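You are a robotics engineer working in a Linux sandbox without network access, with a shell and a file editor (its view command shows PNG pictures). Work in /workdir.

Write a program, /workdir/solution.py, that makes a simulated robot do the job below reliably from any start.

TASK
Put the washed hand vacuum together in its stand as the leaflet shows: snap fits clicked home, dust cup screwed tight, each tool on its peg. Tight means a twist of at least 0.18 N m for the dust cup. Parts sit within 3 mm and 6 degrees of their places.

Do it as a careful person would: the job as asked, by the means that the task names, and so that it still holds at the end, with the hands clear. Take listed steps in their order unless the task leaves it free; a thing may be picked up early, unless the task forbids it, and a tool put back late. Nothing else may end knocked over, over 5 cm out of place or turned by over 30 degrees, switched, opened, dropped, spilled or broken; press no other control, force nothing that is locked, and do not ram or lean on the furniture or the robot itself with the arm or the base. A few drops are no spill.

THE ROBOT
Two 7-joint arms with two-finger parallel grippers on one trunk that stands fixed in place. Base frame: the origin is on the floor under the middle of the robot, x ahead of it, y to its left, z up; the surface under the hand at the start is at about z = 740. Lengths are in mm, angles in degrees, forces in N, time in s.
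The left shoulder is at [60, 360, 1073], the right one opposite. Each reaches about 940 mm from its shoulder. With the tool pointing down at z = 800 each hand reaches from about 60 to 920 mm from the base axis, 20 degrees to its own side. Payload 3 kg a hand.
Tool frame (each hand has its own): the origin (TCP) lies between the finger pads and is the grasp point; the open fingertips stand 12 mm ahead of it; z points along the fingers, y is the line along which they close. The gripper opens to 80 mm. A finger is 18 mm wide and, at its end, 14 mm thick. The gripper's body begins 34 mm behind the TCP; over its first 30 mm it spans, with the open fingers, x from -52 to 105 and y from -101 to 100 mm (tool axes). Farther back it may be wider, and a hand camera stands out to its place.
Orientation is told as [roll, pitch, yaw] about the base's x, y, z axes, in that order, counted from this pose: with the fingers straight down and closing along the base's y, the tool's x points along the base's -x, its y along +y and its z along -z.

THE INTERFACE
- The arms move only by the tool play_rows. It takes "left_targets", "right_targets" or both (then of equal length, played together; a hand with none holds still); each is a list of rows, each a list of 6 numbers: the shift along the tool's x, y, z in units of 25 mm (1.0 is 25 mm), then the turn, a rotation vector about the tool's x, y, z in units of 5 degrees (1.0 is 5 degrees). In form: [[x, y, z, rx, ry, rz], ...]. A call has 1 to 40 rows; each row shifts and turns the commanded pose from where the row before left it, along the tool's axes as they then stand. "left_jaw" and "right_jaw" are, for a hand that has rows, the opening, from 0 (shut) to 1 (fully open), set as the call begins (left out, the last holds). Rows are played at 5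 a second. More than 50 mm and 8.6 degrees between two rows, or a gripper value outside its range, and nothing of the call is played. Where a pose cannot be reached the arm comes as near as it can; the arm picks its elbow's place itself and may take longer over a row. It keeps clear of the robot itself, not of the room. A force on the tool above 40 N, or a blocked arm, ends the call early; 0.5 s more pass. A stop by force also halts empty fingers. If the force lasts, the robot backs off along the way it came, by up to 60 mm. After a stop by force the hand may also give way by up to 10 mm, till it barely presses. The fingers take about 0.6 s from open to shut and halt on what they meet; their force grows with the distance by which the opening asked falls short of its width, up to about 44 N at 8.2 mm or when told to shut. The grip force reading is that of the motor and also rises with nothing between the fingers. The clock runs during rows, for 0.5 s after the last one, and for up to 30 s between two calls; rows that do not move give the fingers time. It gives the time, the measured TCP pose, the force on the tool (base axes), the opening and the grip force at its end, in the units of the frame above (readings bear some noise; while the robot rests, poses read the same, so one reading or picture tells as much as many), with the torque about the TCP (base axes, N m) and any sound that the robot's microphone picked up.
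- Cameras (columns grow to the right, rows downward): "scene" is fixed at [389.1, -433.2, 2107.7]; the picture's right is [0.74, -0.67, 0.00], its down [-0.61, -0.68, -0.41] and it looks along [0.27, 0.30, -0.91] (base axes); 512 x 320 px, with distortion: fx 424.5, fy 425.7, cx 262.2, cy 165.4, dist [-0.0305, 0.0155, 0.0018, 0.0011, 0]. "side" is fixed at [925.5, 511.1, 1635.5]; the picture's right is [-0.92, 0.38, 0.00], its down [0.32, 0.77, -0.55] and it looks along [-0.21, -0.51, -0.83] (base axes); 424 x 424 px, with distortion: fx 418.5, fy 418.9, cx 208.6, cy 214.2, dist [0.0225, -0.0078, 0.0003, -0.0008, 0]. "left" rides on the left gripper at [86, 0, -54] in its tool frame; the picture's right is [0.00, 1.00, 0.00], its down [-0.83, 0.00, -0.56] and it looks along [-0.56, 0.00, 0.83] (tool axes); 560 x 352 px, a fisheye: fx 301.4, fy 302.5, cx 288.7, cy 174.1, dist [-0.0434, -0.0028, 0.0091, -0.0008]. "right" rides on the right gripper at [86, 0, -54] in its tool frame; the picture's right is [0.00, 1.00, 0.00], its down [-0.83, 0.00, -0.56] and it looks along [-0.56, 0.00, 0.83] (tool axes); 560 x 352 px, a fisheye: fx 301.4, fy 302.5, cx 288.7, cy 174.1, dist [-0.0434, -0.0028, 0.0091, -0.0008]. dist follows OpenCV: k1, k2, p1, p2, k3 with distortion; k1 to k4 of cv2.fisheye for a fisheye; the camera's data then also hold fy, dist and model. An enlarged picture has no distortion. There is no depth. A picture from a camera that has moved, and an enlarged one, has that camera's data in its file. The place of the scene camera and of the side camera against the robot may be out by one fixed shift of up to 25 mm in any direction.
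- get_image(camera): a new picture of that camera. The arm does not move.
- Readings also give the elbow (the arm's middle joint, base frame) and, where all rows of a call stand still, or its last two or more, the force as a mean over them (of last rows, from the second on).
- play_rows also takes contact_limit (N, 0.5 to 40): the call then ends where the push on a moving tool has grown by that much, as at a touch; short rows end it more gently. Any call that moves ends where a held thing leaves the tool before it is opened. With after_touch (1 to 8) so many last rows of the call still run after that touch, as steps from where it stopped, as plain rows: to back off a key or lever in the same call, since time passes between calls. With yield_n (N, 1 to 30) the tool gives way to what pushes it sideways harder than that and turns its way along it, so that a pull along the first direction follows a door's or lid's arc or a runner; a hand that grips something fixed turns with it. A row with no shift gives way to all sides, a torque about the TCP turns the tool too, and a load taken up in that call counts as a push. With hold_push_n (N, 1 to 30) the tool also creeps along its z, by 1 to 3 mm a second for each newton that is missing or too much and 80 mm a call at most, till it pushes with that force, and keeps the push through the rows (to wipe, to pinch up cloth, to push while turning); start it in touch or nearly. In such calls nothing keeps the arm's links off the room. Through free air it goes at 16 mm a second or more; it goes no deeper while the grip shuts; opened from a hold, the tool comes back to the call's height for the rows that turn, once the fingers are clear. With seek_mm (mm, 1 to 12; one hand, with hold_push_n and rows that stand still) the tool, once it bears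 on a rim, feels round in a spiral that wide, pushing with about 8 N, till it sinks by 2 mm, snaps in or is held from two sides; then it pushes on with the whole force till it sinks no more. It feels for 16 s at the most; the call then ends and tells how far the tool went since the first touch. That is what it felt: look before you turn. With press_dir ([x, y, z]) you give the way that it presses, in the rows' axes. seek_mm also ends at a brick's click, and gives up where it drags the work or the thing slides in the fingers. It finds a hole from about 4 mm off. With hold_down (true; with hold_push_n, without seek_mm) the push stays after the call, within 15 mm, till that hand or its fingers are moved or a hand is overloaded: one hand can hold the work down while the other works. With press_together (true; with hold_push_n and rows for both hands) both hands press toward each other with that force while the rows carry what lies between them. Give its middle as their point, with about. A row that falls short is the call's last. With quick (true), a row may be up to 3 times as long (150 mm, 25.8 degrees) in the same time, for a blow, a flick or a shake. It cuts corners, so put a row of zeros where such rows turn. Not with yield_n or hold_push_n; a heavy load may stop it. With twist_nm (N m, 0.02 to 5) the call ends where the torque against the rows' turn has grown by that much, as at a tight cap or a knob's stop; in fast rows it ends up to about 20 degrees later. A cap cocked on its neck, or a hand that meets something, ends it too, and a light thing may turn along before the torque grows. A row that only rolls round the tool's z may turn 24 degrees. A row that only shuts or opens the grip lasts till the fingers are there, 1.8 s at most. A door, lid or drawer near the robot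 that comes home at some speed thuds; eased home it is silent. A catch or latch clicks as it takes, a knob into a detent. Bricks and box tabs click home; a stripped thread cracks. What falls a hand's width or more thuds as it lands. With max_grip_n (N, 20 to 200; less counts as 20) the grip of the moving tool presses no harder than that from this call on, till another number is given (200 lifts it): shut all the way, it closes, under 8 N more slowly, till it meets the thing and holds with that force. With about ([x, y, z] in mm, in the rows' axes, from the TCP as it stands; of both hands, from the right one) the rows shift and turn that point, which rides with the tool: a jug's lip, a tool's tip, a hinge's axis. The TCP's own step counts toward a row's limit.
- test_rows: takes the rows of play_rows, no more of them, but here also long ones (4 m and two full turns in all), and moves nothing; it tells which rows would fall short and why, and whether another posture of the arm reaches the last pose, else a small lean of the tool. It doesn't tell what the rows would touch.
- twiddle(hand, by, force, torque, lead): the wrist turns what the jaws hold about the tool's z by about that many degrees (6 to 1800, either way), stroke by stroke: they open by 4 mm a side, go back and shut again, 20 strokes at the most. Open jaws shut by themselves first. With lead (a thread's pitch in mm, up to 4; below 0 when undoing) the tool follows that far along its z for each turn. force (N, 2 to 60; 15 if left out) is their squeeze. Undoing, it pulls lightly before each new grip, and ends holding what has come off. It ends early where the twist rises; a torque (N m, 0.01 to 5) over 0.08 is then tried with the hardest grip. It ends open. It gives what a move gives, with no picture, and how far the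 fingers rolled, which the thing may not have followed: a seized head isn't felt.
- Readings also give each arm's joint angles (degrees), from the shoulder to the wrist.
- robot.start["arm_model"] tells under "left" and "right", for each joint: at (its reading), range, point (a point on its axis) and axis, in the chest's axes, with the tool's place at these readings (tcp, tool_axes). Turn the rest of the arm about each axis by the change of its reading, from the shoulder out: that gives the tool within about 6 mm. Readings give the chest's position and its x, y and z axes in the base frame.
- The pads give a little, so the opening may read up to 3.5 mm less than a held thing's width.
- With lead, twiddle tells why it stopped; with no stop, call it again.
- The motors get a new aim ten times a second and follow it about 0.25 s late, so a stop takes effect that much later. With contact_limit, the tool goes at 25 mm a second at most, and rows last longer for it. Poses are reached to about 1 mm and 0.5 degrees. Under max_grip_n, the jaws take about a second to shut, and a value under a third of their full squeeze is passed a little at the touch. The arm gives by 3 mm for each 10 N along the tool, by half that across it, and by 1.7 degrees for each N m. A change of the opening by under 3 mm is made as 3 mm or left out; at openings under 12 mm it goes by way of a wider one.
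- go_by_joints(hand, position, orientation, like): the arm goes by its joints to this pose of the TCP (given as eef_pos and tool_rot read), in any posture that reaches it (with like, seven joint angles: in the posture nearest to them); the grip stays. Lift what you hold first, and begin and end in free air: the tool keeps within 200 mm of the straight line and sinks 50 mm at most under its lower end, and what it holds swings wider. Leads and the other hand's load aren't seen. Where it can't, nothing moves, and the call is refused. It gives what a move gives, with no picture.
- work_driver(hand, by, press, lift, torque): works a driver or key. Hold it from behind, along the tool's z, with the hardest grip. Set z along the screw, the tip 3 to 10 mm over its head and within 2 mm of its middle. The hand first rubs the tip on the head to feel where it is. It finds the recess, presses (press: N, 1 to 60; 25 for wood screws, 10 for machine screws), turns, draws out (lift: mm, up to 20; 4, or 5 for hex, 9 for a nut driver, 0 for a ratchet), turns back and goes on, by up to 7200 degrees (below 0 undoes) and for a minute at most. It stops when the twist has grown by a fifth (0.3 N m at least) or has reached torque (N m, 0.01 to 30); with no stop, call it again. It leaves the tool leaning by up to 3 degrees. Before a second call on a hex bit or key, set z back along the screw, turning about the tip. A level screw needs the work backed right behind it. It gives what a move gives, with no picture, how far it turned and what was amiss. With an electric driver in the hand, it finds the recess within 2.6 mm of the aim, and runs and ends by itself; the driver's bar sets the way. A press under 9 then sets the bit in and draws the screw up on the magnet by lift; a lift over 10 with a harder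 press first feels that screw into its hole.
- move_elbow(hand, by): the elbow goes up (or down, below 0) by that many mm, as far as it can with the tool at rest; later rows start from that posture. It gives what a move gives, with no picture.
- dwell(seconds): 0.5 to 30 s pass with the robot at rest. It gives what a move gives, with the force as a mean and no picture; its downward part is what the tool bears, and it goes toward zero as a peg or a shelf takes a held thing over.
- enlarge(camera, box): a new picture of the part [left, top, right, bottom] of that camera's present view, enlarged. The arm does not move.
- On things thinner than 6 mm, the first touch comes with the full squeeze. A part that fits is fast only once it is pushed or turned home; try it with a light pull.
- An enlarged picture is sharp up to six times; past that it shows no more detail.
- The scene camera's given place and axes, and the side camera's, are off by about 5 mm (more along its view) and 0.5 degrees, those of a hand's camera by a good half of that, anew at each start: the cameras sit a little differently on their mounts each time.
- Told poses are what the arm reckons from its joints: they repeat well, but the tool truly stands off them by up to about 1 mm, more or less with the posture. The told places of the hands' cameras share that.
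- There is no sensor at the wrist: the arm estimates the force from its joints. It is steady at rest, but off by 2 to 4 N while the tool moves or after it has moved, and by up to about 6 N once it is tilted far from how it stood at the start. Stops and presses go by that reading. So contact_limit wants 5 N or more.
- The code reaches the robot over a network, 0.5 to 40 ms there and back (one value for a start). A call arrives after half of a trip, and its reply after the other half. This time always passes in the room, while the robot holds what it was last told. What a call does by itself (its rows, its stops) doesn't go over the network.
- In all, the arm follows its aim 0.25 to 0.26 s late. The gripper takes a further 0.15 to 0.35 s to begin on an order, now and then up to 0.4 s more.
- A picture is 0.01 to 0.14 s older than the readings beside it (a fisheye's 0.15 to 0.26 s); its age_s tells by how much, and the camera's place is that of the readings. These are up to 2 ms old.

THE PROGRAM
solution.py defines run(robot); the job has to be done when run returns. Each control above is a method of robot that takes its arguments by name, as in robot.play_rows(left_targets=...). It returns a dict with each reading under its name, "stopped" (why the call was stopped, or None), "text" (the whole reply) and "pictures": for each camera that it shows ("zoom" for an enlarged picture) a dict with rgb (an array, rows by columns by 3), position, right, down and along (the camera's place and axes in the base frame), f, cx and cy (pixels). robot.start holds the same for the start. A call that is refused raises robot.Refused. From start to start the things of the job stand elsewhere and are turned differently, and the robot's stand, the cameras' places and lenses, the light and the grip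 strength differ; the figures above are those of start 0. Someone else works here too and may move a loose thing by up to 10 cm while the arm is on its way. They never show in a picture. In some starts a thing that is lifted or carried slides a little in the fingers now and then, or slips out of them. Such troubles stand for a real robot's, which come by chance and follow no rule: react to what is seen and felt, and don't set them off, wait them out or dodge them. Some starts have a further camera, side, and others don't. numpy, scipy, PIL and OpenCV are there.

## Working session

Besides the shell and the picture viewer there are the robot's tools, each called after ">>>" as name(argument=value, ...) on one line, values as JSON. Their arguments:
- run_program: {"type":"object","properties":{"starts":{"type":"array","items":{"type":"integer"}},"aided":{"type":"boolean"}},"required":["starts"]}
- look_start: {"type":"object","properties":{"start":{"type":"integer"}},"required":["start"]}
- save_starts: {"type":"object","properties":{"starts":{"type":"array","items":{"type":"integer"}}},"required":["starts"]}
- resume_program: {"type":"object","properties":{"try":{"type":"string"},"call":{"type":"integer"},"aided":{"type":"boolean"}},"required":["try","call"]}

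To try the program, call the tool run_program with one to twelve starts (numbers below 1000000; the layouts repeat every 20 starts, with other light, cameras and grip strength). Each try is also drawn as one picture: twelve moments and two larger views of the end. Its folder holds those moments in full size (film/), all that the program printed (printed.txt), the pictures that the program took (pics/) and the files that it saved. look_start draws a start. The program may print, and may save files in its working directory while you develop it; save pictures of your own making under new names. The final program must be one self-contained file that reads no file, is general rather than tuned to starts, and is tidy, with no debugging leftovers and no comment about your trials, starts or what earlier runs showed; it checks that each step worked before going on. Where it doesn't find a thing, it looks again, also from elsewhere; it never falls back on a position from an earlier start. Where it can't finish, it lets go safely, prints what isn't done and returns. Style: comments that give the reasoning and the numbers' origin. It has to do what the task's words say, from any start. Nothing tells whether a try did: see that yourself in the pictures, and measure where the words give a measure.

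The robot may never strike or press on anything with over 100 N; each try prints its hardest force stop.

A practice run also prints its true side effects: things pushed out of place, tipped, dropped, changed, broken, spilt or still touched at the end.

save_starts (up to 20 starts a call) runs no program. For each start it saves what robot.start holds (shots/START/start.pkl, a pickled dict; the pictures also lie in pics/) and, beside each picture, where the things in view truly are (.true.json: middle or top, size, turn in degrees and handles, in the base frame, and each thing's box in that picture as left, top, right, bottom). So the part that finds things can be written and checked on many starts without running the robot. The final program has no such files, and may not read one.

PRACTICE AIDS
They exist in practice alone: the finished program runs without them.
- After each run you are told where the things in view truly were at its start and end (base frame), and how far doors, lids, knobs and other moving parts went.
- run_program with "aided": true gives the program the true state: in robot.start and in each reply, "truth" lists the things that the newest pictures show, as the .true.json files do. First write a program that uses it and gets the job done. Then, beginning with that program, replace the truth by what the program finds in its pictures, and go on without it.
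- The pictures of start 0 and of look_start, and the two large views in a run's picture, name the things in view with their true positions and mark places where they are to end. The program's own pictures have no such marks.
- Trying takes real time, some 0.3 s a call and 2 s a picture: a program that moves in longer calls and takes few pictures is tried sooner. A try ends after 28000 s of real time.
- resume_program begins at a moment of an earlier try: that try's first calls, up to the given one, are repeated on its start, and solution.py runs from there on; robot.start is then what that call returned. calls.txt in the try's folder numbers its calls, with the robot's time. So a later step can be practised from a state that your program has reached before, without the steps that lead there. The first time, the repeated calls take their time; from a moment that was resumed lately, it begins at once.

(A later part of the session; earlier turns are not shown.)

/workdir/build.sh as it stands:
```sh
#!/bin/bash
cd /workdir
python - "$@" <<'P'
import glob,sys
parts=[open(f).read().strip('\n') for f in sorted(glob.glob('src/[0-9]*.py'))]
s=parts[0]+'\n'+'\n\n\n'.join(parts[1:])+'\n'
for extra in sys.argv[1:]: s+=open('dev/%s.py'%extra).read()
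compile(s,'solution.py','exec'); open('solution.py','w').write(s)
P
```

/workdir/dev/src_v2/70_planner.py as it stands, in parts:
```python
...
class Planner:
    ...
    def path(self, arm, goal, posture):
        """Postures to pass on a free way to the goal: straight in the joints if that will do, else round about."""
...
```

```bash
cd /workdir && cat src/70_planner.py
```

```text
# ======================================================================================
# Planning grasps and paths
# ======================================================================================

# T: the tool in the part's frame. width: of the part between the pads.
Grasp = namedtuple("Grasp", "cost T width")
# Where a hand takes or leaves a part: the part's pose, how far above it the hand arrives, and in what posture.
Station = namedtuple("Station", "cost part rise posture")
Move = namedtuple("Move", "cost name to_seat arm grasp source target")

EASY_POSTURE = np.array([0, 25, 0, 100, 0, 55, 0.0])        # elbow up, hand down over the table
# Starts for the search of postures: the forearm rolled either way, the hand rolled either way.
SEEDS = np.array([EASY_POSTURE + (0, 0, 0, 0, forearm, 0, hand) for forearm in (0, -115, 115) for hand in (-135, -30, 70)])
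SECOND_GRIP = 2.0       # what it costs to set a part down and take it anew; an easy move costs under 1, an awkward one 4
STROKE = 90             # degrees that the cup is turned with one grip; a longer stroke would magnify a miss of its axis
RING_WALL = 3.6         # mm, as the jaws read it
RING_DROP = 10.0        # the ring is let go this far up the neck, where the fingertips are still above the motor's body


def grasp_at(name, lean, height, closing=0, shallow=0):
    """Pinches the part at that height, the hand leaning from its axis; above zero, the camera is on the side of its top."""
    T = shift(0, 0, height) @ turn(Z, closing) @ shift(shallow * np.sign(lean), 0, 0) @ turn(Y, lean) @ DOWN @ shift(0, 0, -PAD)
    x, y, z = apply(inverse(T), SHAPES[name].edge_at).T
    width = 2 * np.abs(y[(np.abs(x) < 9) & (z > -6.5) & (z < 12)]).max(initial=0)
    return Grasp(0.5 * (min(abs(lean), 180 - abs(lean)) / 45) ** 1.5 + shallow / 5, T, width)


@functools.lru_cache(maxsize=None)
def grasps_for(name):
    """The grasps that suit a part, cheapest first: straight along its axis is best."""
    shape, grasps = SHAPES[name], []
    for rank, pinch in enumerate(PARTS[name].pinches):
        height, *more = np.atleast_1d(pinch)
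        width = min(grasp_at(name, lean, height, *more).width for lean in (0, 180))
        for lean in (0, -10, 10) if name == "ring" else range(-90, 91, 10) if name == "foam" else range(-170, 181, 10):
            # A leaning pad reaches lower with its corner, so it is lifted till it is off any shoulder there.
            lifted = (grasp_at(name, lean, height + lift, *more) for lift in range(7))
            grasp = next((g for g in lifted if g.width < width + 1.5), grasp_at(name, lean, height, *more))
            behind_pads = box_balls([BODY_BOXES[0], *finger_boxes(grasp.width - 4)[[1, 2, 4, 5]]], 4, 0)
            if shape.distance(apply(grasp.T, behind_pads[:, :3] + 3 * Z)).min() > 0:
                grasps.append(grasp._replace(cost=grasp.cost + 0.2 * rank))
    if name == "ring":      # lying flat, it slips from a light pinch; the pads' lowest corners take it by its wall
        for lean, side in itertools.product((0, -25, 25, -45, 45), (-1, 1)):
            corner = shift(3 * np.sign(lean), side * (shape.radius - RING_WALL / 2), 3)
            grasps.append(Grasp(1 + abs(lean) / 20, corner @ turn(Y, lean) @ DOWN @ shift(9 * np.sign(lean), 0, -12), RING_WALL))
    if 30 < shape.height < 70:      # by its two ends, for when it has rolled up against something
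        grasps.append(Grasp(3, shift(shape.middle) @ turn(Y, -90) @ turn(Z, 90) @ shift(0, 0, -PAD), shape.height))
        grasps.append(grasps[-1]._replace(T=grasps[-1].T @ turn(Z, 180)))
    return sorted(grasps, key=lambda grasp: grasp.cost)


def posture_cost(chain, joints):
    """Postures near a joint's limit, or with the arm stretched, leave no room for corrections."""
    spare = np.minimum(joints - chain.low, chain.high - joints)
    return (np.sum(np.maximum(1 - spare / 25, 0) ** 2, 1) + np.maximum((60 - joints[:, 3]) / 22, 0) ** 2
            + 0.1 * np.sum(((joints - EASY_POSTURE) / 90) ** 2, 1))


def postures_for(chain, goals, seeds=SEEDS):
    """The best posture for each goal, and its cost (infinite if out of reach)."""
    joints, reached = chain.solve(np.repeat(goals, len(seeds), 0), np.tile(seeds, (len(goals), 1)), 25, margin=8)
    cost = np.where(reached & (joints[:, 3] > 35), posture_cost(chain, joints), np.inf).reshape(len(goals), -1)
    return joints.reshape(len(goals), -1, 7)[np.arange(len(goals)), cost.argmin(1)], cost.min(1)


class Planner:
    RISES = np.array([0, 12, 28, 48, 72, 100, 130, 165, 200])       # heights at which the way down is checked

    def __init__(self, bench, arms):
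        self.bench, self.arms = bench, arms
        self.failed = []        # grasps that have led to trouble: others are tried before them

    def stations(self, name, parts, grasp, opening, least_rise=0, arms=None, steepest=95, skip=None):
        """Of these poses of a part, the best for each arm to come straight down on with this grasp.

        Gives a dict from arm to Station, without the arms that can't do it.
        """
        tools = parts @ grasp.T
        tilt = np.degrees(np.arccos(np.clip(-tools[:, 2, 2], -1, 1)))
        hand, skip, fits = hand_balls(round(opening)), (name,) if skip is None else skip, tilt <= steepest
        if fits.any():
            fits[fits] = self.bench.clearance(placed(hand, tools[fits]), skip) > 0
        if not fits.any():
            return {}
        parts, tools, tilt, balls = parts[fits], tools[fits], tilt[fits], placed(hand, tools[fits])
        room = np.array([self.bench.clearance(balls + (0, 0, rise, 0), skip) for rise in self.RISES])
        lowest = np.minimum((balls[..., 2] - balls[..., 3]).min(1), Thing(name, parts[0]).foot)
        # The hand arrives above all loose parts, and with room to spare for the swing of a move by the joints.
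        free = (lowest + self.RISES[:, None] > OVERHEAD) & (self.RISES[:, None] >= least_rise) & (room > 12)
        level = free.argmax(0)
        room = np.where(free.any(0), np.minimum.accumulate(room)[level, np.arange(len(level))], -1)
        cost = 2 * np.maximum(1 - room / 8, 0) ** 2 + 0.3 * (tilt / 45) ** 2 + np.where(room > 0, 0, np.inf)
        hovers = tools.copy()
        hovers[:, 2, 3] += self.RISES[level]
        best = {}
        for arm in arms or self.arms:
            low, strain = postures_for(arm.chain, tools)
            high, reached = arm.chain.solve(hovers, low, margin=8)
            links = np.concatenate([arm.chain.link_balls(low), arm.chain.link_balls(high)], 1)
            good = reached & (np.abs(high - low).max(1) < 45) & (high[:, 3] > 35) & (self.bench.clearance(links) > 0)
            total = np.where(good, cost + (strain + posture_cost(arm.chain, high)) / 2, np.inf)
            k = total.argmin()
            if total[k] < np.inf:
                best[arm] = Station(total[k], parts[k], self.RISES[level[k]], high[k])
        return best

    @staticmethod
    def alike(name, T, any_heading=False):
        """The poses of a part that can't be told from T (or, where it is to stand free, any heading)."""
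        degrees = np.arange(0, 360, 15 if SHAPES[name].round or any_heading and T[2, 2] > 0.99 else 180)
        if SHAPES[name].round and abs(T[2, 2]) < 0.85:       # a lying part can be taken from above only
            degrees = heading(T[2]) + np.add.outer((0, 180), (0, -4, 4, -8, 8, -14, 14, -22, 22)).ravel()
        poses = np.array([T @ turn(Z, d) for d in degrees])
        if name in SOFT and T[2, 2] < 0.5:
            poses = np.concatenate([poses, poses @ about(turn(X, 180), SHAPES[name].middle)])
        return poses

    def move(self, name, source, target, to_seat, worst=np.inf):
        """The cheapest way for one hand to take the part at `source` and leave it at `target`, or None."""
        best = None
        sources, targets = self.alike(name, source), self.alike(name, target, not to_seat)
        for grasp in grasps_for(name):
            if grasp.cost + 0.5 > min(worst, best.cost if best else np.inf):
                break
            if (targets @ grasp.T)[:, 2, 2].min() > 0.1:      # the hand would end up pointing upward
                continue
            # Fingers that close on the ring's wall must not have a tray's rim between them.
            grounds = [surface_under((sources @ grasp.T @ shift(0, y, 12))[:, :3, 3], self.bench.supports()) for y in (-16, 16)]
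            usable = (grounds[0] == grounds[1]) | (grasp.width != RING_WALL)
            takes = self.stations(name, sources[usable], grasp, grasp.width + 10, 48, steepest=72)
            leaves = takes and self.stations(name, targets, grasp, grasp.width + 7,
                                             PARTS[name].travel + 22 if to_seat else 28, list(takes))
            for arm, leave in leaves.items():
                cost = grasp.cost + takes[arm].cost + leave.cost + 0.7 * sum(grasp is g for g in self.failed)
                if cost < min(worst, best.cost if best else np.inf):
                    best = Move(cost, name, to_seat, arm, grasp, takes[arm], leave)
        return best

    def stand_up(self, name, T, spots, worst=np.inf):
        """The move that stands a part on the first of the spots that can be got at, or None."""
        return next(filter(None, (self.move(name, T, shift(spot), False, worst) for spot in spots)), None)

    def onward(self, name, T, worst=np.inf):
        """The move from T to the seat, or else to a free place where the part stands and can be taken anew; or None."""
        bench = self.bench
        seat = raised(bench.seat(name), RING_DROP if name == "ring" else 0)
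        direct = self.move(name, T, seat, True, worst)
        # A second grip is worth it only if the direct move is a poor one.
        limit = (direct.cost if direct else worst) - SECOND_GRIP
        spots = (spot for spot in bench.free_spots(name, SHAPES[name].radius)[:4]
                 if self.move(name, shift(spot), seat, True, limit))
        halt = self.stand_up(name, T, spots, limit) if limit > 2.5 else None
        return halt._replace(cost=halt.cost + SECOND_GRIP) if halt else direct

    def lay_down(self, name):
        """The move that lays a part on a free place, pointing so that it can be taken on from there; or None.

        That is for parts that lie where no leaning hand gets at them, or that stand on their heads:
        no hand can turn those over in one go.
        """
        shape, best = SHAPES[name], None
        sides = sorted((rest for rest in shape.rests() if abs(rest[2, 2]) < 0.7), key=lambda rest: apply(rest, shape.middle)[2])
        for side, spot in itertools.product(sides, self.bench.free_spots(name, shape.bound)[:6]):
            for degrees in range(0, 360, 45):
                halt, worst = shift(spot) @ turn(Z, degrees) @ side, best.cost if best else np.inf
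                there = self.move(name, self.bench.things[name].T, halt, False, worst - 1)
                onward = there and self.onward(name, halt, worst - there.cost)
                if onward:
                    best = there._replace(cost=there.cost + onward.cost)
            if best:
                break
        return best

    def first_move(self, name):
        """The next move on a part's way to its seat, or None."""
        bench, part = self.bench, self.bench.things[name]
        if name == "ring" and abs(part.axis[2]) < 0.5:      # on its edge, it is to be pushed over
            return None
        move = self.onward(name, part.T) or name != "ring" and self.lay_down(name)
        # Perhaps a neighbour is in the way: the nearest that can be moved is set aside, well clear of the vacuum.
        for other in sorted((bench.things[n] for n in bench.loose()), key=lambda other: other.distance(part.skin).min()):
            if not move and other.name not in (name, "ring") and other.distance(part.skin).min() < 70:
                spots = [spot for spot in bench.free_spots(other.name, other.shape.radius)
                         if np.linalg.norm(spot - part.centre) > 130]
                spots.sort(key=lambda spot: np.linalg.norm(spot - bench.seat("battery")[:3, 3]) < 200)
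                move = self.stand_up(other.name, other.T, spots[:8]) or self.lay_down(other.name)
        return move

    def pushes(self, part, degrees):
        """Yields the ways that a part can be pushed at that heading, each with the tool poses from which that can start."""
        bench, ahead, fingers = self.bench, turn(Z, degrees), box_balls(finger_boxes(0), 6, 0)
        leans = [np.eye(4), *(turn(Z, toward) @ turn(Y, lean) for lean in (15, 30, 45) for toward in range(0, 360, 45))]
        tools = np.array([shift(part.centre) @ ahead @ lean @ turn(Z, roll) @ DOWN @ shift(0, 0, -12)
                          for lean in leans for roll in range(0, 360, 30)])
        # The shut fingers reach just below the part's middle, and begin a few mm behind it (or inside the ring).
        tools[:, 2, 3] += max(part.centre[2] - 3, part.foot + 1.8) - placed(fingers, tools)[..., 2].min(1)
        tools = np.concatenate([some[np.abs(part.distance(placed(fingers, some)[..., :3]).min(1) - 7) < 3]
                                for some in (shift(-back * ahead[:3, 0]) @ tools for back in range(0, 90, 5))])
        # The part's core and the strip under it must pass freely; what the rest grazes only guides it.
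        core = apply(part.T, part.shape.skin * (0.4, 0.4, 1))
        core[::2, 2] = np.maximum(core[::2, 2] - part.shape.radius, part.foot) + 3
        others = [thing for thing in bench.things.values() if thing is not part and thing.distance(core).min() > 0]
        for way in np.outer(range(0, 220, 15), ahead[:3, 0]):
            if len(tools):
                tools = tools[bench.clearance(placed(hand_balls(0), shift(way) @ tools), (part.name,)) > 0]
            if (not len(tools) or any(thing.distance(core + way).min() < 0 for thing in others)
                    or part.centre[0] + way[0] < bench.things["stand"].centre[0] - APRON):
                return
            if way.any():
                yield way, tools

    def shove(self, name):
        """How to push a part into the open: the arm, its station (the tool points down from that), and the way."""
        part, fingertips = self.bench.things[name], Grasp(0, DOWN, 0)
        rolls = part.shape.round and abs(part.axis[2]) < 0.3

        def cost(way):
            """The taller a neighbour, the farther it keeps the hand off. And a part that is set rolling may not stop."""
            crowding = sum(max(1 - t.distance(part.skin + way).min() / (30 + t.skin[:, 2].max() - TABLE_Z), 0) ** 2
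                           for t in self.bench.things.values() if t is not part)
            stretch = max(np.linalg.norm((part.centre + way)[:2]) - 850, 0) / 50        # the hands reach to 920 mm
            return crowding + stretch + np.linalg.norm(way) / 600 + 10 * rolls * np.linalg.norm(np.cross(unit(way), part.axis))

        pushes = [push for more in range(0, 360, 30) for push in self.pushes(part, heading(part.axis) + more)]
        for way, tools in sorted(pushes, key=lambda push: cost(push[0])):
            starts = self.stations(name, tools @ DOWN, fingertips, 0, skip=())
            for arm, start in sorted(starts.items(), key=lambda item: item[1].cost):
                if self.stations(name, (shift(way) @ start.part)[None], fingertips, 0, arms=[arm]):
                    return arm, start, way
        raise Trouble(f"no hand can get at the {name}")

    def viewpoint(self, thing, end_on=False):
        """From where a hand's camera has a near, free, new view of a thing, or of one of its ends: (arm, pose, posture)."""
        others, back = self.bench.others(thing), inverse(thing.T)
        # The hand points down and stands back, so that the thing is seen 35 degrees from the vertical, past the fingers.
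        tools = np.array([shift(*thing.centre[:2], z) @ turn(Z, yaw) @ DOWN
                          @ shift(0.7 * (z - CAMERA[2] - thing.centre[2]) - CAMERA[0], 0, 0)
                          for z in max(thing.skin[:, 2].max() + 50, 920) + np.array([0, 55, 110]) for yaw in range(0, 360, 20)])
        tools = tools[self.bench.clearance(placed(hand_balls(80), tools)) > 15]
        cost = []
        for eye in tools[:, :3, :3] @ CAMERA + tools[:, :3, 3]:
            points = apply(thing.T, thing.shape.skin[thing.shape.skin_seen_from(apply(back, eye))[:60]])
            hidden = np.any([np.zeros(len(points)), *(o.shape.blocks(*(apply(inverse(o.T), p) for p in (points, eye)))
                                                      for o in others)], 0).mean()
            stale = sum(max(1 - np.linalg.norm(eye - used) / 120, 0) for name, used in self.bench.used_eyes if name == thing.name)
            cost.append(8 * hidden + 2 * stale + np.linalg.norm(eye - thing.centre) / 100
                        - 8 * end_on * abs(unit(eye - thing.centre) @ thing.axis))
        choices = []
        for arm in self.arms if len(tools) else ():
            postures, strain = postures_for(arm.chain, tools, SEEDS[:3])
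            total = np.where(self.bench.clearance(arm.chain.link_balls(postures)) > 0, strain + cost, np.inf) \
                + np.linalg.norm(arm.T[:3, 3] - thing.centre) / 300
            choices.append((total.min(), arm, tools[total.argmin()], postures[total.argmin()]))
        if not any(choice[0] < np.inf for choice in choices):
            raise Trouble(f"no camera can get near the {thing.name}")
        return min(choices, key=lambda choice: choice[0])[1:]

    def screwing(self):
        """Who holds the motor from the side and who turns the cup from above: (arm, grasp, station) for each."""
        hold, twist = grasp_at("motor", 86, 14), grasp_at("cup", 0, 50)
        motors, cups = (self.alike(name, self.bench.things[name].T) for name in ("motor", "cup"))
        plans = []
        for holder, turner in itertools.permutations(self.arms):
            # The turner's stroke begins at one heading of the cup and ends some headings before it.
            tools = cups @ twist.T
            first, first_cost = postures_for(turner.chain, tools, SEEDS[:3])
            ends = np.roll(tools, STROKE // 15, 0)
            wrist_roll = np.eye(7)[6] * (turner.chain.axis[6] @ turner.chain.tool[:3, 2])
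            last, reached = turner.chain.solve(ends, first + STROKE * wrist_roll)
            strain = np.where(reached, first_cost + posture_cost(turner.chain, last), np.inf)
            k = strain.argmin()
            turning = strain[k] < np.inf and self.stations("cup", cups[k:k + 1], twist, twist.width + 8, 48, [turner]).get(turner)
            if not turning:
                continue
            swept = np.concatenate([*turner.chain.link_balls(np.array([first[k], last[k], turning.posture])),
                                    *placed(WRIST_BALLS, tools[k:k + 1])])
            for motor in motors:
                holding = self.stations("motor", motor[None], hold, hold.width + 12, 48, [holder],
                                        skip=("motor", "ring")).get(holder)
                if holding:
                    low, _ = holder.chain.solve((motor @ hold.T)[None], holding.posture)
                    room = gaps(holder.chain.link_balls(low)[0], swept).min()
                    if room > 0:
                        plans.append((holding.cost + strain[k] / 2 + max(1 - room / 60, 0),
                                      (holder, hold, holding), (turner, twist, turning)))
        if not plans:
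            raise Trouble("the two hands can't both get at the vacuum")
        return min(plans, key=lambda plan: plan[0])[1:]

    def path(self, arm, goal, posture):
        """Postures to pass on a free way to the goal: straight in the joints if that will do, else round about."""
        start, balls = arm.joints, arm.balls()
        other = next(a for a in self.arms if a is not arm)
        beside = np.concatenate([other.chain.link_balls(other.joints[None])[0], placed(other.balls()[::12], other.T[None])[0]])

        def places(joints):
            return arm.chain.forward(joints)[0][:, :3, 3]

        def room(joints):
            hand, links = placed(balls, arm.chain.forward(joints)[0]), arm.chain.link_balls(joints)
            both = np.concatenate([hand[:, ::12], links], 1)
            return np.min([self.bench.clearance(np.concatenate([hand, links], 1)), gaps(both, beside).min((1, 2)) - 10,
                           (hand[..., 2] - hand[..., 3]).min(1) - OVERHEAD + 15,
                           (hand[..., 0] - hand[..., 3]).min(1) - 230], 0)       # the trunk is behind that

        ends = list(zip(room(np.array([start, posture])), (arm.T[:3, 3], goal[:3, 3])))

        @functools.lru_cache(maxsize=None)
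        def clear(a, b):
            """The way may be no tighter than its two ends, and keeps 25 mm of room where it is far from both."""
            joints = np.linspace(a, b, math.ceil(np.abs(np.subtract(b, a)).max() / 2.5) + 2)
            wanted = [min(there, 10) - 5 + np.linalg.norm(places(joints) - end, axis=1) / 8 for there, end in ends]
            return np.all(room(joints) > np.minimum(25, np.minimum(*wanted)))

        def hoist(way):
            """How far the way lifts a held part above its two ends. From high up, one that slips would bounce off the table."""
            heights = places(np.linspace(way[:-1], way[1:], 7).reshape(-1, 7))[:, 2]
            return heights.max() - heights[[0, -1]].max() if arm.held else 0

        def effort(way):
            return np.linalg.norm(np.diff(way, axis=0) * (2, 2, 2, 2, 1, 1, 0.5), axis=1).sum() + 10 * len(way) + 4 * hoist(way)

        def via(gone, turned, height):
            """The posture, if any, with those shares of the straight line and of the turn done, and at least that high."""
            seed = start + turned * (posture - start)
            T = pose(arm.chain.forward(seed[None])[0][0, :3, :3], between(arm.T, goal, gone)[:3, 3])
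            joints, reached = arm.chain.solve(raised(T, max(height - T[2, 3], 0))[None], seed)
            return list(joints[reached])

        if hoist([start, posture]) < 15 and clear(tuple(start), tuple(posture)):
            return [start, posture]
        drawn_in = EASY_POSTURE + (0, -25, 0, 15, 0, 10, (start[6] + posture[6]) / 2)
        ways, random = [], np.random.default_rng(0)
        for height in range(930, 1131, 25):
            middles = [[], [drawn_in], *(via(0.5, turned, height) for turned in (0.15, 0.5, 0.85))]
            ways += [[start, *up, *middle, *down, posture]
                     for up, middle, down in itertools.product(([], via(0, 0, height)), middles, ([], via(1, 1, height)))]
        ways += [[start, np.clip((start + posture) / 2 + random.normal((0, -15, 0, 0, 0, 0, 0), 25),
                                 arm.chain.low + 10, arm.chain.high - 10), posture] for _ in range(80)]
        for way in sorted(ways, key=effort):
            if all(clear(tuple(a), tuple(b)) for a, b in zip(way, way[1:])):
                return way
        raise Trouble(f"no free way for the {arm.side} arm")
```

```bash
cd /workdir && cat dev/resume.py dev/exp.py; cat dev/ed.py; cat dev/seq.py; ls runs | tail -30
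```

```text
import pickle as _pk2
def prep(robot,state=None):
    old=_pk2.load(open('/workdir/shots/9/start.pkl','rb'))
    st=dict(robot.start)
    for k in ('arm_model','chest axes','chest position'): st.setdefault(k,old[k])
    st['pictures']={h:robot.get_image(camera=h)['pictures'][h] for h in('left','right')}
    robot.start=st
    job=Job(robot)
    if state:
        n,things,seated,mounts,tight=_pk2.load(open('/workdir/runs/'+state,'rb'))
        job.bench.things={k:Thing(*v) for k,v in things.items()}; job.bench.seated=list(seated); job.tight,job.bench.screwed,job.link.sounds=tight; job.bench.begun=bool(seated)
        for a,m in zip(job.arms,mounts): a.mount.T=m
    return job

def run(robot):
    side='right' if '(right hand)' in robot.start['text'] else 'left'
    print('\n'.join(l for l in robot.start['text'].split('\n') if side in l or 'heard' in l or 'short' in l or 'row' in l))
    for cam in (side,'scene'):
        r=robot.get_image(camera=cam)
    p=r['pictures']['scene']; d=np.array(robot.start[side+'_eef_pos'])-p['position']; z=d@p['along']
    u,v=p['f']*(d@p['right'])/z+p['cx'],p['f']*(d@p['down'])/z+p['cy']
    robot.enlarge(camera='scene',box=[int(max(u-70,0)),int(max(v-70,0)),int(u+70),int(v+70)])
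    for k in range(5):
        r=robot.play_rows(**{side+'_targets':[[0,0,-0.2,0,0,0]]+[[0]*6]*3}); print(r[side+'_eef_pos'],r[side+'_wrist_force'])
def sub(p,old,new,count=1):
    s=open(p).read(); assert old in s,(p,old); open(p,'w').write(s.replace(old,new,count))
def between(p,a,b,new):
    s=open(p).read(); i=s.index(a); j=s.index(b,i) if b else len(s); open(p,'w').write(s[:i]+new+s[j:])
J='src/80_job.py'; B='src/60_bench.py'; P='src/70_planner.py'; A='src/50_arm.py'; V='src/30_views.py'; F='src/35_finder.py'
import sys,glob,re,os
for run in sys.argv[1:]:
    L=[l.split() for l in open('runs/%s/calls.txt'%run)]
    s=''.join({'go_by_joints':'g','play_rows':'p','get_image':'I','enlarge':'E'}[l[-1]] for l in L)
    pics=sorted((os.path.basename(p)[:-4] for p in glob.glob('runs/%s/pics/*.png'%run) if not os.path.basename(p).startswith('000')),key=lambda p:int(p.split('_')[0]))
    idx=[k for k,c in enumerate(s) if c in 'IE']
    for m in re.finditer(r'E[gp]+I',s):
        k=m.start(); j=idx.index(k)
        print(run,'last zoom call',k+1,pics[j-3:j+1],' '.join('%s%.1f'%(s[i],float(L[i][1])-float(L[i-1][1])) for i in range(k,m.end())))
054_start2011
054_start2012
055_start2001
055_start2002
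055_start2004
055_start2011
055_start2014
055_start2015
055_start2017
055_start2019
056_start2019
057_start1010
057_start1011
057_start1012
057_start1013
057_start1014
057_start1015
057_start1016
057_start1017
057_start1018
057_start1019
058_start1011
058_start1013
058_start1014
058_start1019
059_start1019
060_start0
061_start1013
062_start1011
063_start1014
```

```bash
cd /workdir && cat src/25_catalogue.py src/30_views.py
```

```text
# ======================================================================================
# The things of the job
# ======================================================================================

# How each paint looks against the table top, which is the white card for every picture. The numbers
# are logarithms: brightness, red over green, blue over green, then the spread of brightness and of hue.
# The thin orange ring blurs with what is behind it, so it has two looks: over wood and over grey.
PAINTS = dict(
    black=(-1.3, 0.0, 0.02, 0.27, 0.08), dark=(-1.0, 0.0, 0.0, 0.45, 0.07), grey=(-0.52, -0.01, 0.03, 0.22, 0.06),
    steel=(-0.45, 0.03, -0.01, 0.4, 0.07), striped=(-0.5, 0.03, -0.02, 0.35, 0.07), white=(-0.2, 0.02, -0.01, 0.28, 0.06),
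    gold=(-0.75, 0.15, -0.4, 0.3, 0.13), wood=(-0.5, 0.2, -0.31, 0.3, 0.08), blue=(-1.0, -0.4, 0.45, 0.55, 0.18),
    teal=(-1.1, -0.5, 0.0, 0.3, 0.2), orange=((-0.8, 0.55, -0.52, 0.3, 0.13), (-0.7, 0.43, -0.22, 0.3, 0.075)))

# Outlines as (radius, height, paint), measured in enlarged pictures of the parts. Each part stands
# as it does in the finished vacuum, with its foot at height 0.
SOCKET_X = -95                                                      # along the stand, from its middle
PEG_X = dict(tube=-25, crevice=20, brush=65, mattress=110)          # the leaflet's view from above
TOOL_BORE = [(0, 22, "dark"), (9.5, 22, "dark")]
OUTLINES = dict(
    battery=[(0, 0, "black"), (23, 0, "black"), (24.6, 1.8, "black"), (24.6, 57.8, "black"), (19.1, 57.8, "black"),
             (19.1, 65.9, "black"), (17.6, 68, "black"), (12, 68, "gold"), (8, 68, "black"), (0, 68, "black")],
    motor=[(0, 12, "dark"), (19.4, 12, "dark"), (19.4, 2, "dark"), (20.4, 0, "white"), (24.6, 0, "white"),
           (24.6, 17.1, "striped"), (24.6, 27.6, "white"), (24.6, 55, "white"), (20.2, 55, "grey"), (20.2, 69.5, "grey"),
           (19.7, 70, "grey"), (6, 70, "grey"), (6, 78.7, "grey"), (4.5, 82, "grey"), (0, 82, "grey")],
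    ring=[(21, 0, "orange"), (24.6, 0, "orange"), (24.6, 5, "orange"), (21, 5, "orange")],
    filter=[(0, 14, "dark"), (6.1, 14, "dark"), (6.1, 2, "dark"), (7.4, 0, "grey"), (12.7, 0, "grey"),
            (12.7, 4.1, "white"), (12.7, 36, "grey"), (12.7, 38.3, "grey"), (11.6, 40, "grey"), (0, 40, "grey")],
    foam=[(13, 0, "blue"), (16.3, 0, "blue"), (16.3, 36, "blue"), (13, 36, "blue")],
    strainer=[(0, 42, "dark"), (17.7, 42, "dark"), (17.7, 0, "steel"), (19.6, 0, "steel"), (19.6, 5, "striped"),
              (19.6, 37, "steel"), (19.6, 42.3, "steel"), (18.6, 45, "steel"), (0, 45, "steel")],
    cup=[(21.7, 0, "dark"), (24.7, 0, "dark"), (24.7, 7, "grey"), (24.7, 62.7, "grey"), (14, 62.7, "grey"),
         (14, 70.3, "grey"), (12.6, 72, "grey"), (8, 72, "dark"), (8, 60, "grey"), (21.7, 60, "grey")],
    cone=[(16, 0, "white"), (24.6, 0, "white"), (24.6, 12, "white"), (11, 29.2, "white"), (9.1, 29.2, "white"),
          (9.1, 38, "white"), (6.4, 38, "dark"), (6.4, 11, "dark"), (14.5, 11, "dark")],
    tube=[(10, 0, "white"), (12.6, 0, "white"), (12.6, 24, "white"), (11.6, 85, "white"), (9.1, 85, "white"),
          (9.1, 100, "white"), (6.4, 100, "dark"), (6.4, 22, "dark"), (9.5, 22, "dark")],
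    crevice=TOOL_BORE + [(10, 0, "black"), (12.5, 0, "black"), (12.5, 24, "black"), (4.8, 40, "black", 6.8, 1.2),
                         (3.2, 85, "black", 7.3, 0.9), (0, 85, "black")],
    brush=TOOL_BORE + [(10, 0, "teal"), (12.5, 0, "teal"), (12.5, 24, "teal"), (15, 32, "teal"), (13.6, 32, "black"),
                       (16.6, 52, "black"), (0, 52, "black")],
    mattress=TOOL_BORE + [(10, 0, "grey"), (12.5, 0, "grey"), (12.5, 24, "grey"), (4.4, 52, "grey", 2.7, 23),
                          (4.4, 58, "grey", 2.7, 23), (0, 58, "grey")],
    boss=[(0, 0, "wood"), (21.5, 0, "wood"), (21.5, 12, "wood"), (20.4, 12, "wood"), (18, 16, "wood"), (0, 16, "wood")])
PLATE = [(0, 0, "grey"), (20, 0, "grey", 120, 40), (20, 18, "grey", 120, 40), (18, 20, "grey", 120, 40), (0, 20, "grey")]
SOCKET = [(25.3, 20, "grey"), (31.4, 20, "grey"), (29.5, 46, "grey"), (26.9, 46, "dark")]
PEG = [(0, 20, "grey"), (9, 20, "grey"), (9, 36.5, "grey"), (7, 41, "grey"), (0, 41, "grey")]
TRAY = [(0, 0, "wood"), (10, 0, "wood", 100, 125), (10, 10, "wood", 100, 125), (5, 10, "wood", 100, 125),
        (5, 6, "wood", 100, 125), (0, 6, "wood")]


def panel(width, length, thickness, middle):
    half = (width / 2 - 1, length / 2 - 1)
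    return Solid([(0, 0, "white"), (1, 0, "white", *half), (1, thickness, "white", *half), (0, thickness, "white")],
                 (*middle, 0), spacing=5)


SHAPES = {name: Shape(Solid(outline)) for name, outline in OUTLINES.items()}
SHAPES["tray"] = Shape(Solid(TRAY, spacing=4))
SHAPES["stand"] = Shape(Solid(PLATE, spacing=3), Solid(SOCKET, (SOCKET_X, 0, 0)),
                        *(Solid(PEG, (x, 0, 0)) for x in PEG_X.values()))
# The leaflet is an A3 board that leans back; the inner panels stand for the lines of its printed grid.
SHAPES["leaflet"] = Shape(panel(420, 297, 2, (0, 148.5)), panel(404, 86, 2.6, (0, 138)), panel(202, 258, 2.6, (0, 138)),
                          panel(404, 258, 2.3, (0, 138)), panel(92, 39, 2.6, (151, 43)))
LEAFLET_LEAN = turn(X, 60)


@functools.lru_cache(maxsize=None)
def oval(name, squeeze):
    """A soft part that the pads have made narrower by `squeeze` mm. Its girth stays the same."""
    return Shape(Solid([(r - squeeze / 2, z, paint, squeeze * math.pi / 4, 0) for r, z, paint in OUTLINES[name]]))

# ======================================================================================
# Pictures, and fitting shapes to their edges
# ======================================================================================

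SIGHT = 410.0       # farther off, a pixel of a plain view covers well over a millimetre, and the view is slanted
# The share of its edges that a thing must show in an enlarged view. Most parts show 0.55 to 0.9, and chance
# edges give up to 0.35. The soft parts have few and strong edges; the stand has many faint ones.
SEEN = defaultdict(lambda: 0.45, ring=0.55, foam=0.55, stand=0.3)


class Thing:
    def __init__(self, name, T, squeeze=0):
        self.name, self.shape, self.T = name, oval(name, squeeze) if squeeze else SHAPES[name], T

    @property
    def centre(self):
        return apply(self.T, self.shape.middle)

    @property
    def axis(self):
        return self.T[:3, 2]

    @property
    def skin(self):
        return apply(self.T, self.shape.skin)

    @property
    def foot(self):
        return apply(self.T, self.shape.edge_at)[:, 2].min()

    def distance(self, points):
        return self.shape.distance(apply(inverse(self.T), points))

    def nudged(self, step, axes):
        """The pose after a small shift along these axes and a small turn about them, round the middle."""
        return about(nudge((step.reshape(2, 3) @ axes.T).ravel()), self.centre) @ self.T

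    def end_for_end(self):
        """The thing the other way round, with its body in about the same place."""
        if abs(self.axis[2]) > 0.99:
            return Thing(self.name, self.T @ about(turn(X, 180), self.shape.middle))
        if all(abs(rest[2, 2] - self.axis[2]) > 0.2 for rest in self.shape.rests()):      # it is propped on something
            return Thing(self.name, self.T @ about(turn(X, 180), self.shape.belly))
        return Thing(self.name, about(turn(Z, 180), apply(self.T, self.shape.belly)) @ self.T)


class Mount:
    """What is learnt about a hand camera."""

    def __init__(self):
        self.T = np.eye(4)      # how far it truly sits off its told place
        self.whites = []        # how the table has looked in its pictures


class View:
    """A picture from a hand camera, with the pose and the opening of that hand."""

    def __init__(self, picture, mount, tool, opening):
        self.picture, self.mount, self.tool, self.opening = picture, mount, tool, opening
        u, _, v = np.linalg.svd(np.c_[picture["right"], picture["down"], picture["along"]])
        self.told = pose(u @ v, picture["position"])
        self.rgb = np.asarray(picture["rgb"])
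        self.kept = {}

    @property
    def T(self):
        return self.told @ self.mount.T

    @property
    def eye(self):
        return self.T[:3, 3]

    def pixels(self, points):
        p = self.picture
        x, y, z = np.moveaxis(apply(inverse(self.T).astype(points.dtype), points), -1, 0)
        if p.get("model") == "fisheye":
            r = np.hypot(x, y) + 1e-6
            theta = np.minimum(np.arctan2(r, z), 1.4)
            k, t2 = [float(v) for v in p["dist"]], theta * theta
            s = theta * (1 + t2 * (k[0] + t2 * (k[1] + t2 * (k[2] + t2 * k[3])))) / r
        else:
            s = 1 / np.maximum(z, 1e-3)
        return np.stack([p["f"] * x * s + p["cx"], p.get("fy", p["f"]) * y * s + p["cy"]], -1)

    def within(self, uv, border=3):
        rows, cols = self.rgb.shape[:2]
        u, v = uv[..., 0], uv[..., 1]
        return (u > border) & (u < cols - 1 - border) & (v > border) & (v < rows - 1 - border)

    def behind_hand(self, points):
        """Which points the hand's own fingers and body hide, with 1.5 mm to spare."""
        back = inverse(self.tool)
        eye = apply(back, self.eye)
        ray = apply(back, points) - eye
        ray[np.abs(ray) < 1e-6] = 1e-6
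        hidden = np.zeros(len(points), bool)
        for low, high in np.concatenate([finger_boxes(self.opening), BODY_BOXES[:1]]):
            a, b = (low - 1.5 - eye) / ray, (high + 1.5 - eye) / ray
            enter, leave = np.minimum(a, b).max(1), np.maximum(a, b).min(1)
            hidden |= (enter < leave) & (enter < 1) & (leave > 0)
        return hidden

    def shows(self, points, others=()):
        seen = self.within(self.pixels(points)) & ~self.behind_hand(points)
        for other in others:
            back = inverse(other.T)
            seen[seen] = ~other.shape.blocks(apply(back, points[seen]), apply(back, self.eye))
        return seen

    def tones(self, uv, blur):
        """The picture at these places, on a scale that lifts the dark tones, so that black parts keep their edges."""
        if blur not in self.kept:
            self.kept[blur] = cv2.GaussianBlur(1e4 * np.log(self.rgb.astype(np.float32) + 40), (0, 0), blur).astype(np.uint16)
        return cv2.remap(self.kept[blur], uv.astype(np.float32), None, cv2.INTER_LINEAR,
                         borderMode=cv2.BORDER_REPLICATE) / np.float32(100)

    def paints(self):
        """For each paint, how well (0 to 100) each pixel matches it."""
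        if "paints" not in self.kept:
            red, green, blue = np.moveaxis(np.log(cv2.GaussianBlur(self.rgb.astype(np.float32), (0, 0), 1) + 10), 2, 0)
            cues = np.dstack([(red + green + blue) / 3, red - green, blue - green])
            if self.picture.get("model") == "fisheye":      # an enlarged view may show no table; it goes by the plain ones
                spots = np.dstack(np.meshgrid(*(np.arange(*span, 15.0) for span in WORK_AREA), TABLE_Z)).reshape(-1, 3)
                u, v = self.pixels(spots[self.shows(spots)]).astype(int).T
                # The table is what isn't wood-coloured, and of that the brighter part.
                table = cues[v, u][cues[v, u, 1] - cues[v, u, 2] < 0.35]
                self.mount.whites.append(np.median(table[table[:, 0] >= np.percentile(table[:, 0], 40)], 0))
                cues -= self.mount.whites[-1]
            else:
                cues -= np.median(self.mount.whites, 0)
            misses = (np.min([np.sum(((cues - look[:3]) / look[[3, 4, 4]]) ** 2, 2)
                              for look in np.float32(looks).reshape(-1, 5)], 0) for looks in PAINTS.values())
            self.kept["paints"] = np.array([np.round(100 * np.exp(-miss / 4)).astype(np.int8) for miss in misses])
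        return self.kept["paints"]

    def edges_near(self, points, tangents, reach):
        """Looks across each model edge, `reach` mm to either side.

        Gives the direction in space in which it looked, and for 31 places along it the offset in mm
        and the strength (0 to 1) of the picture edge there.
        """
        uv = self.pixels(points)
        slopes = np.stack([self.pixels(points + 0.1 * e) - uv for e in np.eye(3)], 1) / 0.1
        along = unit(np.einsum("nk,nkj->nj", tangents, slopes))
        across = along[:, ::-1] * (1, -1)
        direction = np.einsum("nkj,nj->nk", slopes, across)
        scale = np.maximum(np.linalg.norm(direction, axis=1), 1e-3)         # pixels per mm
        step = max(0.5, reach * np.median(scale) / 15)
        blur = 1.0 if step < 1.4 else 2.0 if step < 2.8 else 4.0
        places = np.arange(-17, 18) * step
        line = uv[:, None] + places[:, None] * across[:, None]
        profile = sum(self.tones(line + aside * along[:, None], blur) for aside in (-2, 0, 2)) / 3
        contrast = np.sqrt(np.mean((profile[:, 2:] - profile[:, :-2]) ** 2, 2)) / (2 * step) * 2.5 * math.hypot(blur, 1)
        left, middle, right = contrast[:, :-2], contrast[:, 1:-1], contrast[:, 2:]
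        peak = (middle > left) & (middle >= right)
        fine = 0.5 * (left - right) / np.minimum(left + right - 2 * middle, -1e-6)
        offset = (places[2:-2] + np.clip(fine, -0.5, 0.5) * step) / scale[:, None]
        # A step of 8 on this scale is 8 % in brightness: plain to see, and well above the grain.
        return unit(direction), offset, np.where(peak, middle ** 2 / (middle ** 2 + 8.0 ** 2), 0)


def visible_edges(thing, view, others=()):
    index = thing.shape.edges_seen_from(apply(inverse(thing.T), view.eye))
    others = [o for o in others if o is not thing]
    return index[view.shows(apply(thing.T, thing.shape.edge_at[index]), others)]


def fit(things, views, slack, others=(), reaches=(3.0, 1.5, 0.8), mounts=(), axes=np.eye(3)):
    """Moves the things till their edges lie on those of the pictures.

    slack gives for each thing how far its pose may be out (mm along the three axes, then degrees
    about them). The places of the cameras in `mounts` are fitted too. Returns for each thing the
    share of its visible edge points that found an edge within half of the last reach.
    """
    spread = np.concatenate([np.asarray(s, float) * (1, 1, 1, *[math.radians(1)] * 3) for s in slack]
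                            + [MOUNT_SLACK] * len(mounts))
    moved = np.zeros(len(spread))
    found = [0.0] * len(things)
    for reach in reaches:
        blocks = []
        for (k, thing), view in itertools.product(enumerate(things), views):
            if np.linalg.norm(thing.centre - view.eye) > SIGHT + thing.shape.bound:
                continue
            index = visible_edges(thing, view, [*things, *others])
            if len(index) < 10:
                continue
            points = apply(thing.T, thing.shape.edge_at[index])
            direction, offset, strength = view.edges_near(points, thing.shape.tangent[index] @ thing.T[:3, :3].T, reach)
            slope = np.zeros((len(index), len(spread) // 6, 6))
            slope[:, k] = np.c_[direction @ axes, np.cross(points - thing.centre, direction) @ axes]
            if view.mount in mounts:
                own = view.T[:3, :3]
                slope[:, len(things) + mounts.index(view.mount)] = -np.c_[
                    direction @ own, np.cross(points - view.eye, direction) @ own]
            blocks.append((slope.reshape(len(index), -1) * spread, offset, strength, np.full(len(index), k)))
        if not blocks:
            break
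        slope, offset, strength, owner = (np.concatenate(column) for column in zip(*blocks))
        step = np.zeros(len(spread))        # in units of the slack, so that the prior is the identity
        for width in reach * np.array([0.6, 0.5, 0.4, 0.33, 0.27, 0.27]):
            miss = offset - (slope @ step)[:, None]
            vote = strength * np.exp(-0.5 * (miss / width) ** 2)
            share = vote / (vote.sum(1, keepdims=True) + 0.1)
            # Neighbouring points err together, so each counts as a measurement good to 1 mm only.
            weight = share.sum(1)
            step = np.linalg.solve(slope.T @ (slope * weight[:, None]) + np.eye(len(step)),
                                   slope.T @ np.sum(share * offset, 1) - moved)
        moved += step
        miss = offset - (slope @ step)[:, None]
        hit = np.max(strength * np.exp(-0.5 * (2 * miss / reach) ** 2), 1)
        changes = (step * spread).reshape(-1, 6)
        for k, thing in enumerate(things):
            thing.T = thing.nudged(changes[k], axes)
            found[k] = hit[owner == k].mean() if np.any(owner == k) else 0.0
        for mount, change in zip(mounts, changes[len(things):]):
            mount.T = mount.T @ nudge(change)
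    return found


def refit(thing, views, slack, others=(), axes=np.eye(3)):
    """Fits one thing with a narrow, a middling and a wide search, and keeps what the pictures bear out best.

    A wide search could lock onto a neighbouring edge although the thing is just where it was thought.
    So the farther a result lies beyond the slack, the more edges it has to show.
    """
    others, guesses = [o for o in others if o is not thing], []
    searches = [(thing.T, 1, (1.5, 0.8, 0.8)), (thing.T, 2, (3, 1.5, 0.8, 0.8)), (thing.T, 5, (9, 5, 2.5, 1.3, 0.8))]
    if thing.name == "ring":        # its edges lie so close that a fit can mix them up; it then shows less than 0.75 of them
        jolts = np.random.default_rng(0).normal(0, np.multiply(slack, (2, 2, 2, *[math.radians(6)] * 3)), (25, 6))
        searches += [(thing.nudged(jolt, axes), 5, (5, 2.5, 1.3, 0.8)) for jolt in jolts]
    for T, scale, reaches in searches:
        if len(guesses) >= 3 and max(share for _, share, _ in guesses) > 0.75:
            break
        guess = copy.copy(thing)
        guess.T = T
        share, = fit([guess], views, [scale * np.array(slack)], others, reaches, axes=axes)
        move = np.r_[(guess.centre - thing.centre) @ axes, np.degrees(rotvec(guess.T[:3, :3] @ thing.T[:3, :3].T)) @ axes]
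        guesses.append((share - 0.006 * np.linalg.norm(move / np.maximum(slack, 0.2)), share, guess.T))
    _, share, thing.T = max(guesses, key=lambda guess: guess[0])
    return share
```

```bash
cd /workdir && python - <<'P'
import glob,os
for run,lo,hi in (('057_start1011',318,365),('057_start1014',250,300)):
    L=[l.split() for l in open('runs/%s/calls.txt'%run)]
    s=''.join({'go_by_joints':'g','play_rows':'p','get_image':'I','enlarge':'E'}[l[-1]] for l in L)
    pics=sorted((os.path.basename(p)[:-4] for p in glob.glob('runs/%s/pics/*.png'%run) if not os.path.basename(p).startswith('000')),key=lambda p:int(p.split('_')[0]))
    idx=[k for k,c in enumerate(s) if c in 'IE']
    print(run,' '.join('%d%s%s(%.1f)'%(k+1,s[k],':'+pics[idx.index(k)] if k in idx else '',float(L[k][1])-float(L[k-1][1])) for k in range(lo,hi)))
P
cat runs/057_start1011/printed.txt runs/057_start1014/printed.txt; cat dev/mont.py
```

```text
057_start1011 319p(1.3) 320E:361_zoom(0.0) 321p(2.6) 322g(1.4) 323p(1.1) 324E:365_zoom(0.0) 325p(5.2) 326E:367_zoom(0.1) 327p(2.8) 328p(1.9) 329p(2.6) 330p(2.3) 331E:372_zoom(0.0) 332g(1.3) 333p(1.1) 334E:376_zoom(0.0) 335p(1.7) 336p(2.1) 337E:379_zoom(0.0) 338p(1.5) 339p(1.6) 340p(1.4) 341p(1.3) 342E:384_zoom(0.0) 343p(1.3) 344p(1.3) 345p(1.6) 346g(1.1) 347g(1.2) 348p(1.2) 349E:391_zoom(0.0) 350p(5.4) 351p(3.4) 352p(1.7) 353p(6.3) 354p(1.7) 355g(1.6) 356g(1.5) 357g(2.3) 358g(1.5) 359p(1.9) 360p(1.3) 361g(1.8) 362g(1.9) 363p(1.1) 364I:407_left(0.0) 365g(1.5)
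057_start1014 251p(2.4) 252E:288_zoom(0.0) 253p(6.0) 254p(1.7) 255p(4.0) 256E:293_zoom(0.1) 257p(2.5) 258g(1.5) 259g(1.4) 260p(1.2) 261E:298_zoom(0.0) 262p(5.3) 263E:300_zoom(0.0) 264p(2.9) 265p(1.7) 266p(2.5) 267p(2.4) 268E:306_zoom(0.0) 269g(1.8) 270g(2.5) 271p(1.1) 272E:310_zoom(0.1) 273p(1.1) 274p(0.7) 275p(0.7) 276p(0.7) 277p(1.4) 278g(1.5) 279g(1.3) 280g(1.3) 281g(1.3) 282p(1.1) 283E:321_zoom(0.0) 284p(4.9) 285p(1.7) 286p(6.3) 287p(1.5) 288g(1.5) 289g(1.3) 290g(1.3) 291p(1.2) 292p(1.5) 293g(1.9) 294g(1.8) 295p(1.2) 296I:335_left(0.0) 297g(1.3) 298p(1.2) 299I:338_left(0.0) 300g(1.9)
the foam isn't in the fingers as it should be
the right arm was stopped in row 3 (right hand): the force on the tool changed by as much as was asked; the commanded pose now lies on the row's line, as far along as the tool got
The vacuum is put together.
the left arm falls short of its goal
The vacuum is put together.
import sys, cv2, numpy as np
def mont(files,out,cols=2,scale=1.0,gain=1.0,label=True):
    ims=[]
    for f in files:
        im=cv2.imread(f) if isinstance(f,str) else f
        im=np.clip(im.astype(np.float32)*gain,0,255).astype(np.uint8)
        if scale!=1: im=cv2.resize(im,None,fx=scale,fy=scale,interpolation=cv2.INTER_CUBIC if scale>1 else cv2.INTER_AREA)
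        if label and isinstance(f,str): cv2.putText(im,'/'.join(f.split('/')[-3::2]),(3,12),0,0.4,(0,255,255),1)
        ims.append(im)
    h=max(i.shape[0] for i in ims); w=max(i.shape[1] for i in ims)
    rows=(len(ims)+cols-1)//cols
    M=np.zeros((rows*h,cols*w,3),np.uint8)
    for k,i in enumerate(ims): M[k//cols*h:k//cols*h+i.shape[0],k%cols*w:k%cols*w+i.shape[1]]=i
    cv2.imwrite(out,M)
if __name__=='__main__':
    mont(sys.argv[5:],sys.argv[1],int(sys.argv[2]),float(sys.argv[3]),float(sys.argv[4]))
```

```bash
cd /workdir && cat > dev/exp.py <<'P'

def run(robot):
    import pickle
    r=robot.start
    for side in ('left','right'):
        print(side,r[side+'_eef_pos'],r[side+'_tool_rot'],r[side+'_gripper_width'],r[side+'_grip_force'])
    side='left' if r['left_gripper_width']<45 and r['left_grip_force']>5 else 'right'
    out=dict(start={k:v for k,v in r.items()})
    for cam in (side,'scene'):
        r=robot.get_image(camera=cam); out[cam]=r
        print(cam,[t for t in r.get('truth',[]) if 'strain' in str(t) or 'foam' in str(t)])
    p=r['pictures']['scene']; d=np.array(robot.start[side+'_eef_pos'])-p['position']; z=d@p['along']
    u,v=p['f']*(d@p['right'])/z+p['cx'],p['f']*(d@p['down'])/z+p['cy']
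    robot.enlarge(camera='scene',box=[int(max(u-45,0)),int(max(v-45,0)),int(u+45),int(v+45)])
    pickle.dump(out,open('out.pkl','wb'))
P
./build.sh exp
```

```text
(no output)
```

>>> resume_program(try="057_start1014", call=272, aided=true)

```text
start 1014: the program ran to its end; ended at 447 s after 3 calls; force stops 0; side effects: vac mesh is still touched; picture: runs/064_start1014/film.png
truly, at the start (base frame, mm): battery pack middle [848.0, 340.0, 780.0], turned -113.0 degrees; sealing ring middle [748.0, 266.0, 760.0], turned -98.0 degrees; foam sleeve middle [679.0, 377.0, 764.0], turned -98.0 degrees; mesh strainer middle [664.0, 278.0, 768.0], turned -98.0 degrees; extension tube middle [641.0, -256.0, 796.0], turned -69.0 degrees; crevice nozzle middle [651.0, -326.0, 788.0], turned -13.0 degrees; dusting brush middle [708.0, -306.0, 772.0], turned -37.0 degrees; mattress nozzle middle [753.0, -219.0, 775.0], turned -99.0 degrees; motor unit middle [763.0, 364.0, 787.0], turned -98.0 degrees; pleated filter middle [659.0, 332.0, 758.0], turned 71.0 degrees; dust cup middle [837.0, -232.0, 782.0], turned -99.0 degrees; nose cone middle [658.0, -173.0, 765.0], turned 163.0 degrees; nozzle tray middle [746.0, -268.0, 745.0], turned -99.0 degrees; vacuum stand middle [778.0, 20.0, 763.0], turned -90.0 degrees; vacuum parts tray middle [756.0, 315.0, 751.0], turned -98.0 degrees
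truly, at the end (base frame, mm): battery pack middle [778.0, 115.0, 794.0], turned -124.0 degrees; sealing ring middle [779.0, 115.0, 876.0], turned -128.0 degrees; foam sleeve middle [779.0, 115.0, 906.0], turned -114.0 degrees; mesh strainer middle [775.0, 117.0, 985.0], turned -98.0 degrees; extension tube middle [641.0, -256.0, 796.0], turned -69.0 degrees; crevice nozzle middle [651.0, -326.0, 788.0], turned -13.0 degrees; dusting brush middle [708.0, -306.0, 772.0], turned -37.0 degrees; mattress nozzle middle [753.0, -219.0, 775.0], turned -99.0 degrees; motor unit middle [778.0, 115.0, 859.0], turned -114.0 degrees; pleated filter middle [778.0, 115.0, 908.0], turned 78.0 degrees; dust cup middle [837.0, -232.0, 782.0], turned -99.0 degrees; nose cone middle [658.0, -173.0, 765.0], turned 163.0 degrees; vacuum stand middle [778.0, 20.0, 763.0], turned -90.0 degrees; vacuum parts tray middle [756.0, 315.0, 751.0], turned -98.0 degrees; vacuum leaflet middle [1045.0, -45.0, 873.0], turned -89.0 degrees
left [777.8, 115.4, 1005.3] [1.0, 8.8, -14.9] 38.3 29.6
right [420.1, -419.8, 1059.9] [-0.1, 0.0, 0.2] 79.9 0.0
left [{'name': 'foam sleeve', 'centre': [779.0, 115.0, 906.0], 'size': [33.0, 33.0, 36.0], 'yaw': -114.0, 'tilt': 0, 'foot_top_z': [888.0, 924.0]}, {'name': 'mesh strainer', 'centre': [775.0, 117.0, 985.0], 'size': [39.0, 39.0, 45.0], 'yaw': -98.0, 'tilt': 9, 'foot_top_z': [959.0, 1011.0]}]
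scene [{'name': 'foam sleeve', 'centre': [779.0, 115.0, 906.0], 'size': [33.0, 33.0, 36.0], 'yaw': -114.0, 'tilt': 0, 'foot_top_z': [888.0, 924.0]}, {'name': 'mesh strainer', 'centre': [774.0, 117.0, 985.0], 'size': [39.0, 39.0, 45.0], 'yaw': -98.0, 'tilt': 9, 'foot_top_z': [959.0, 1011.0]}]
```

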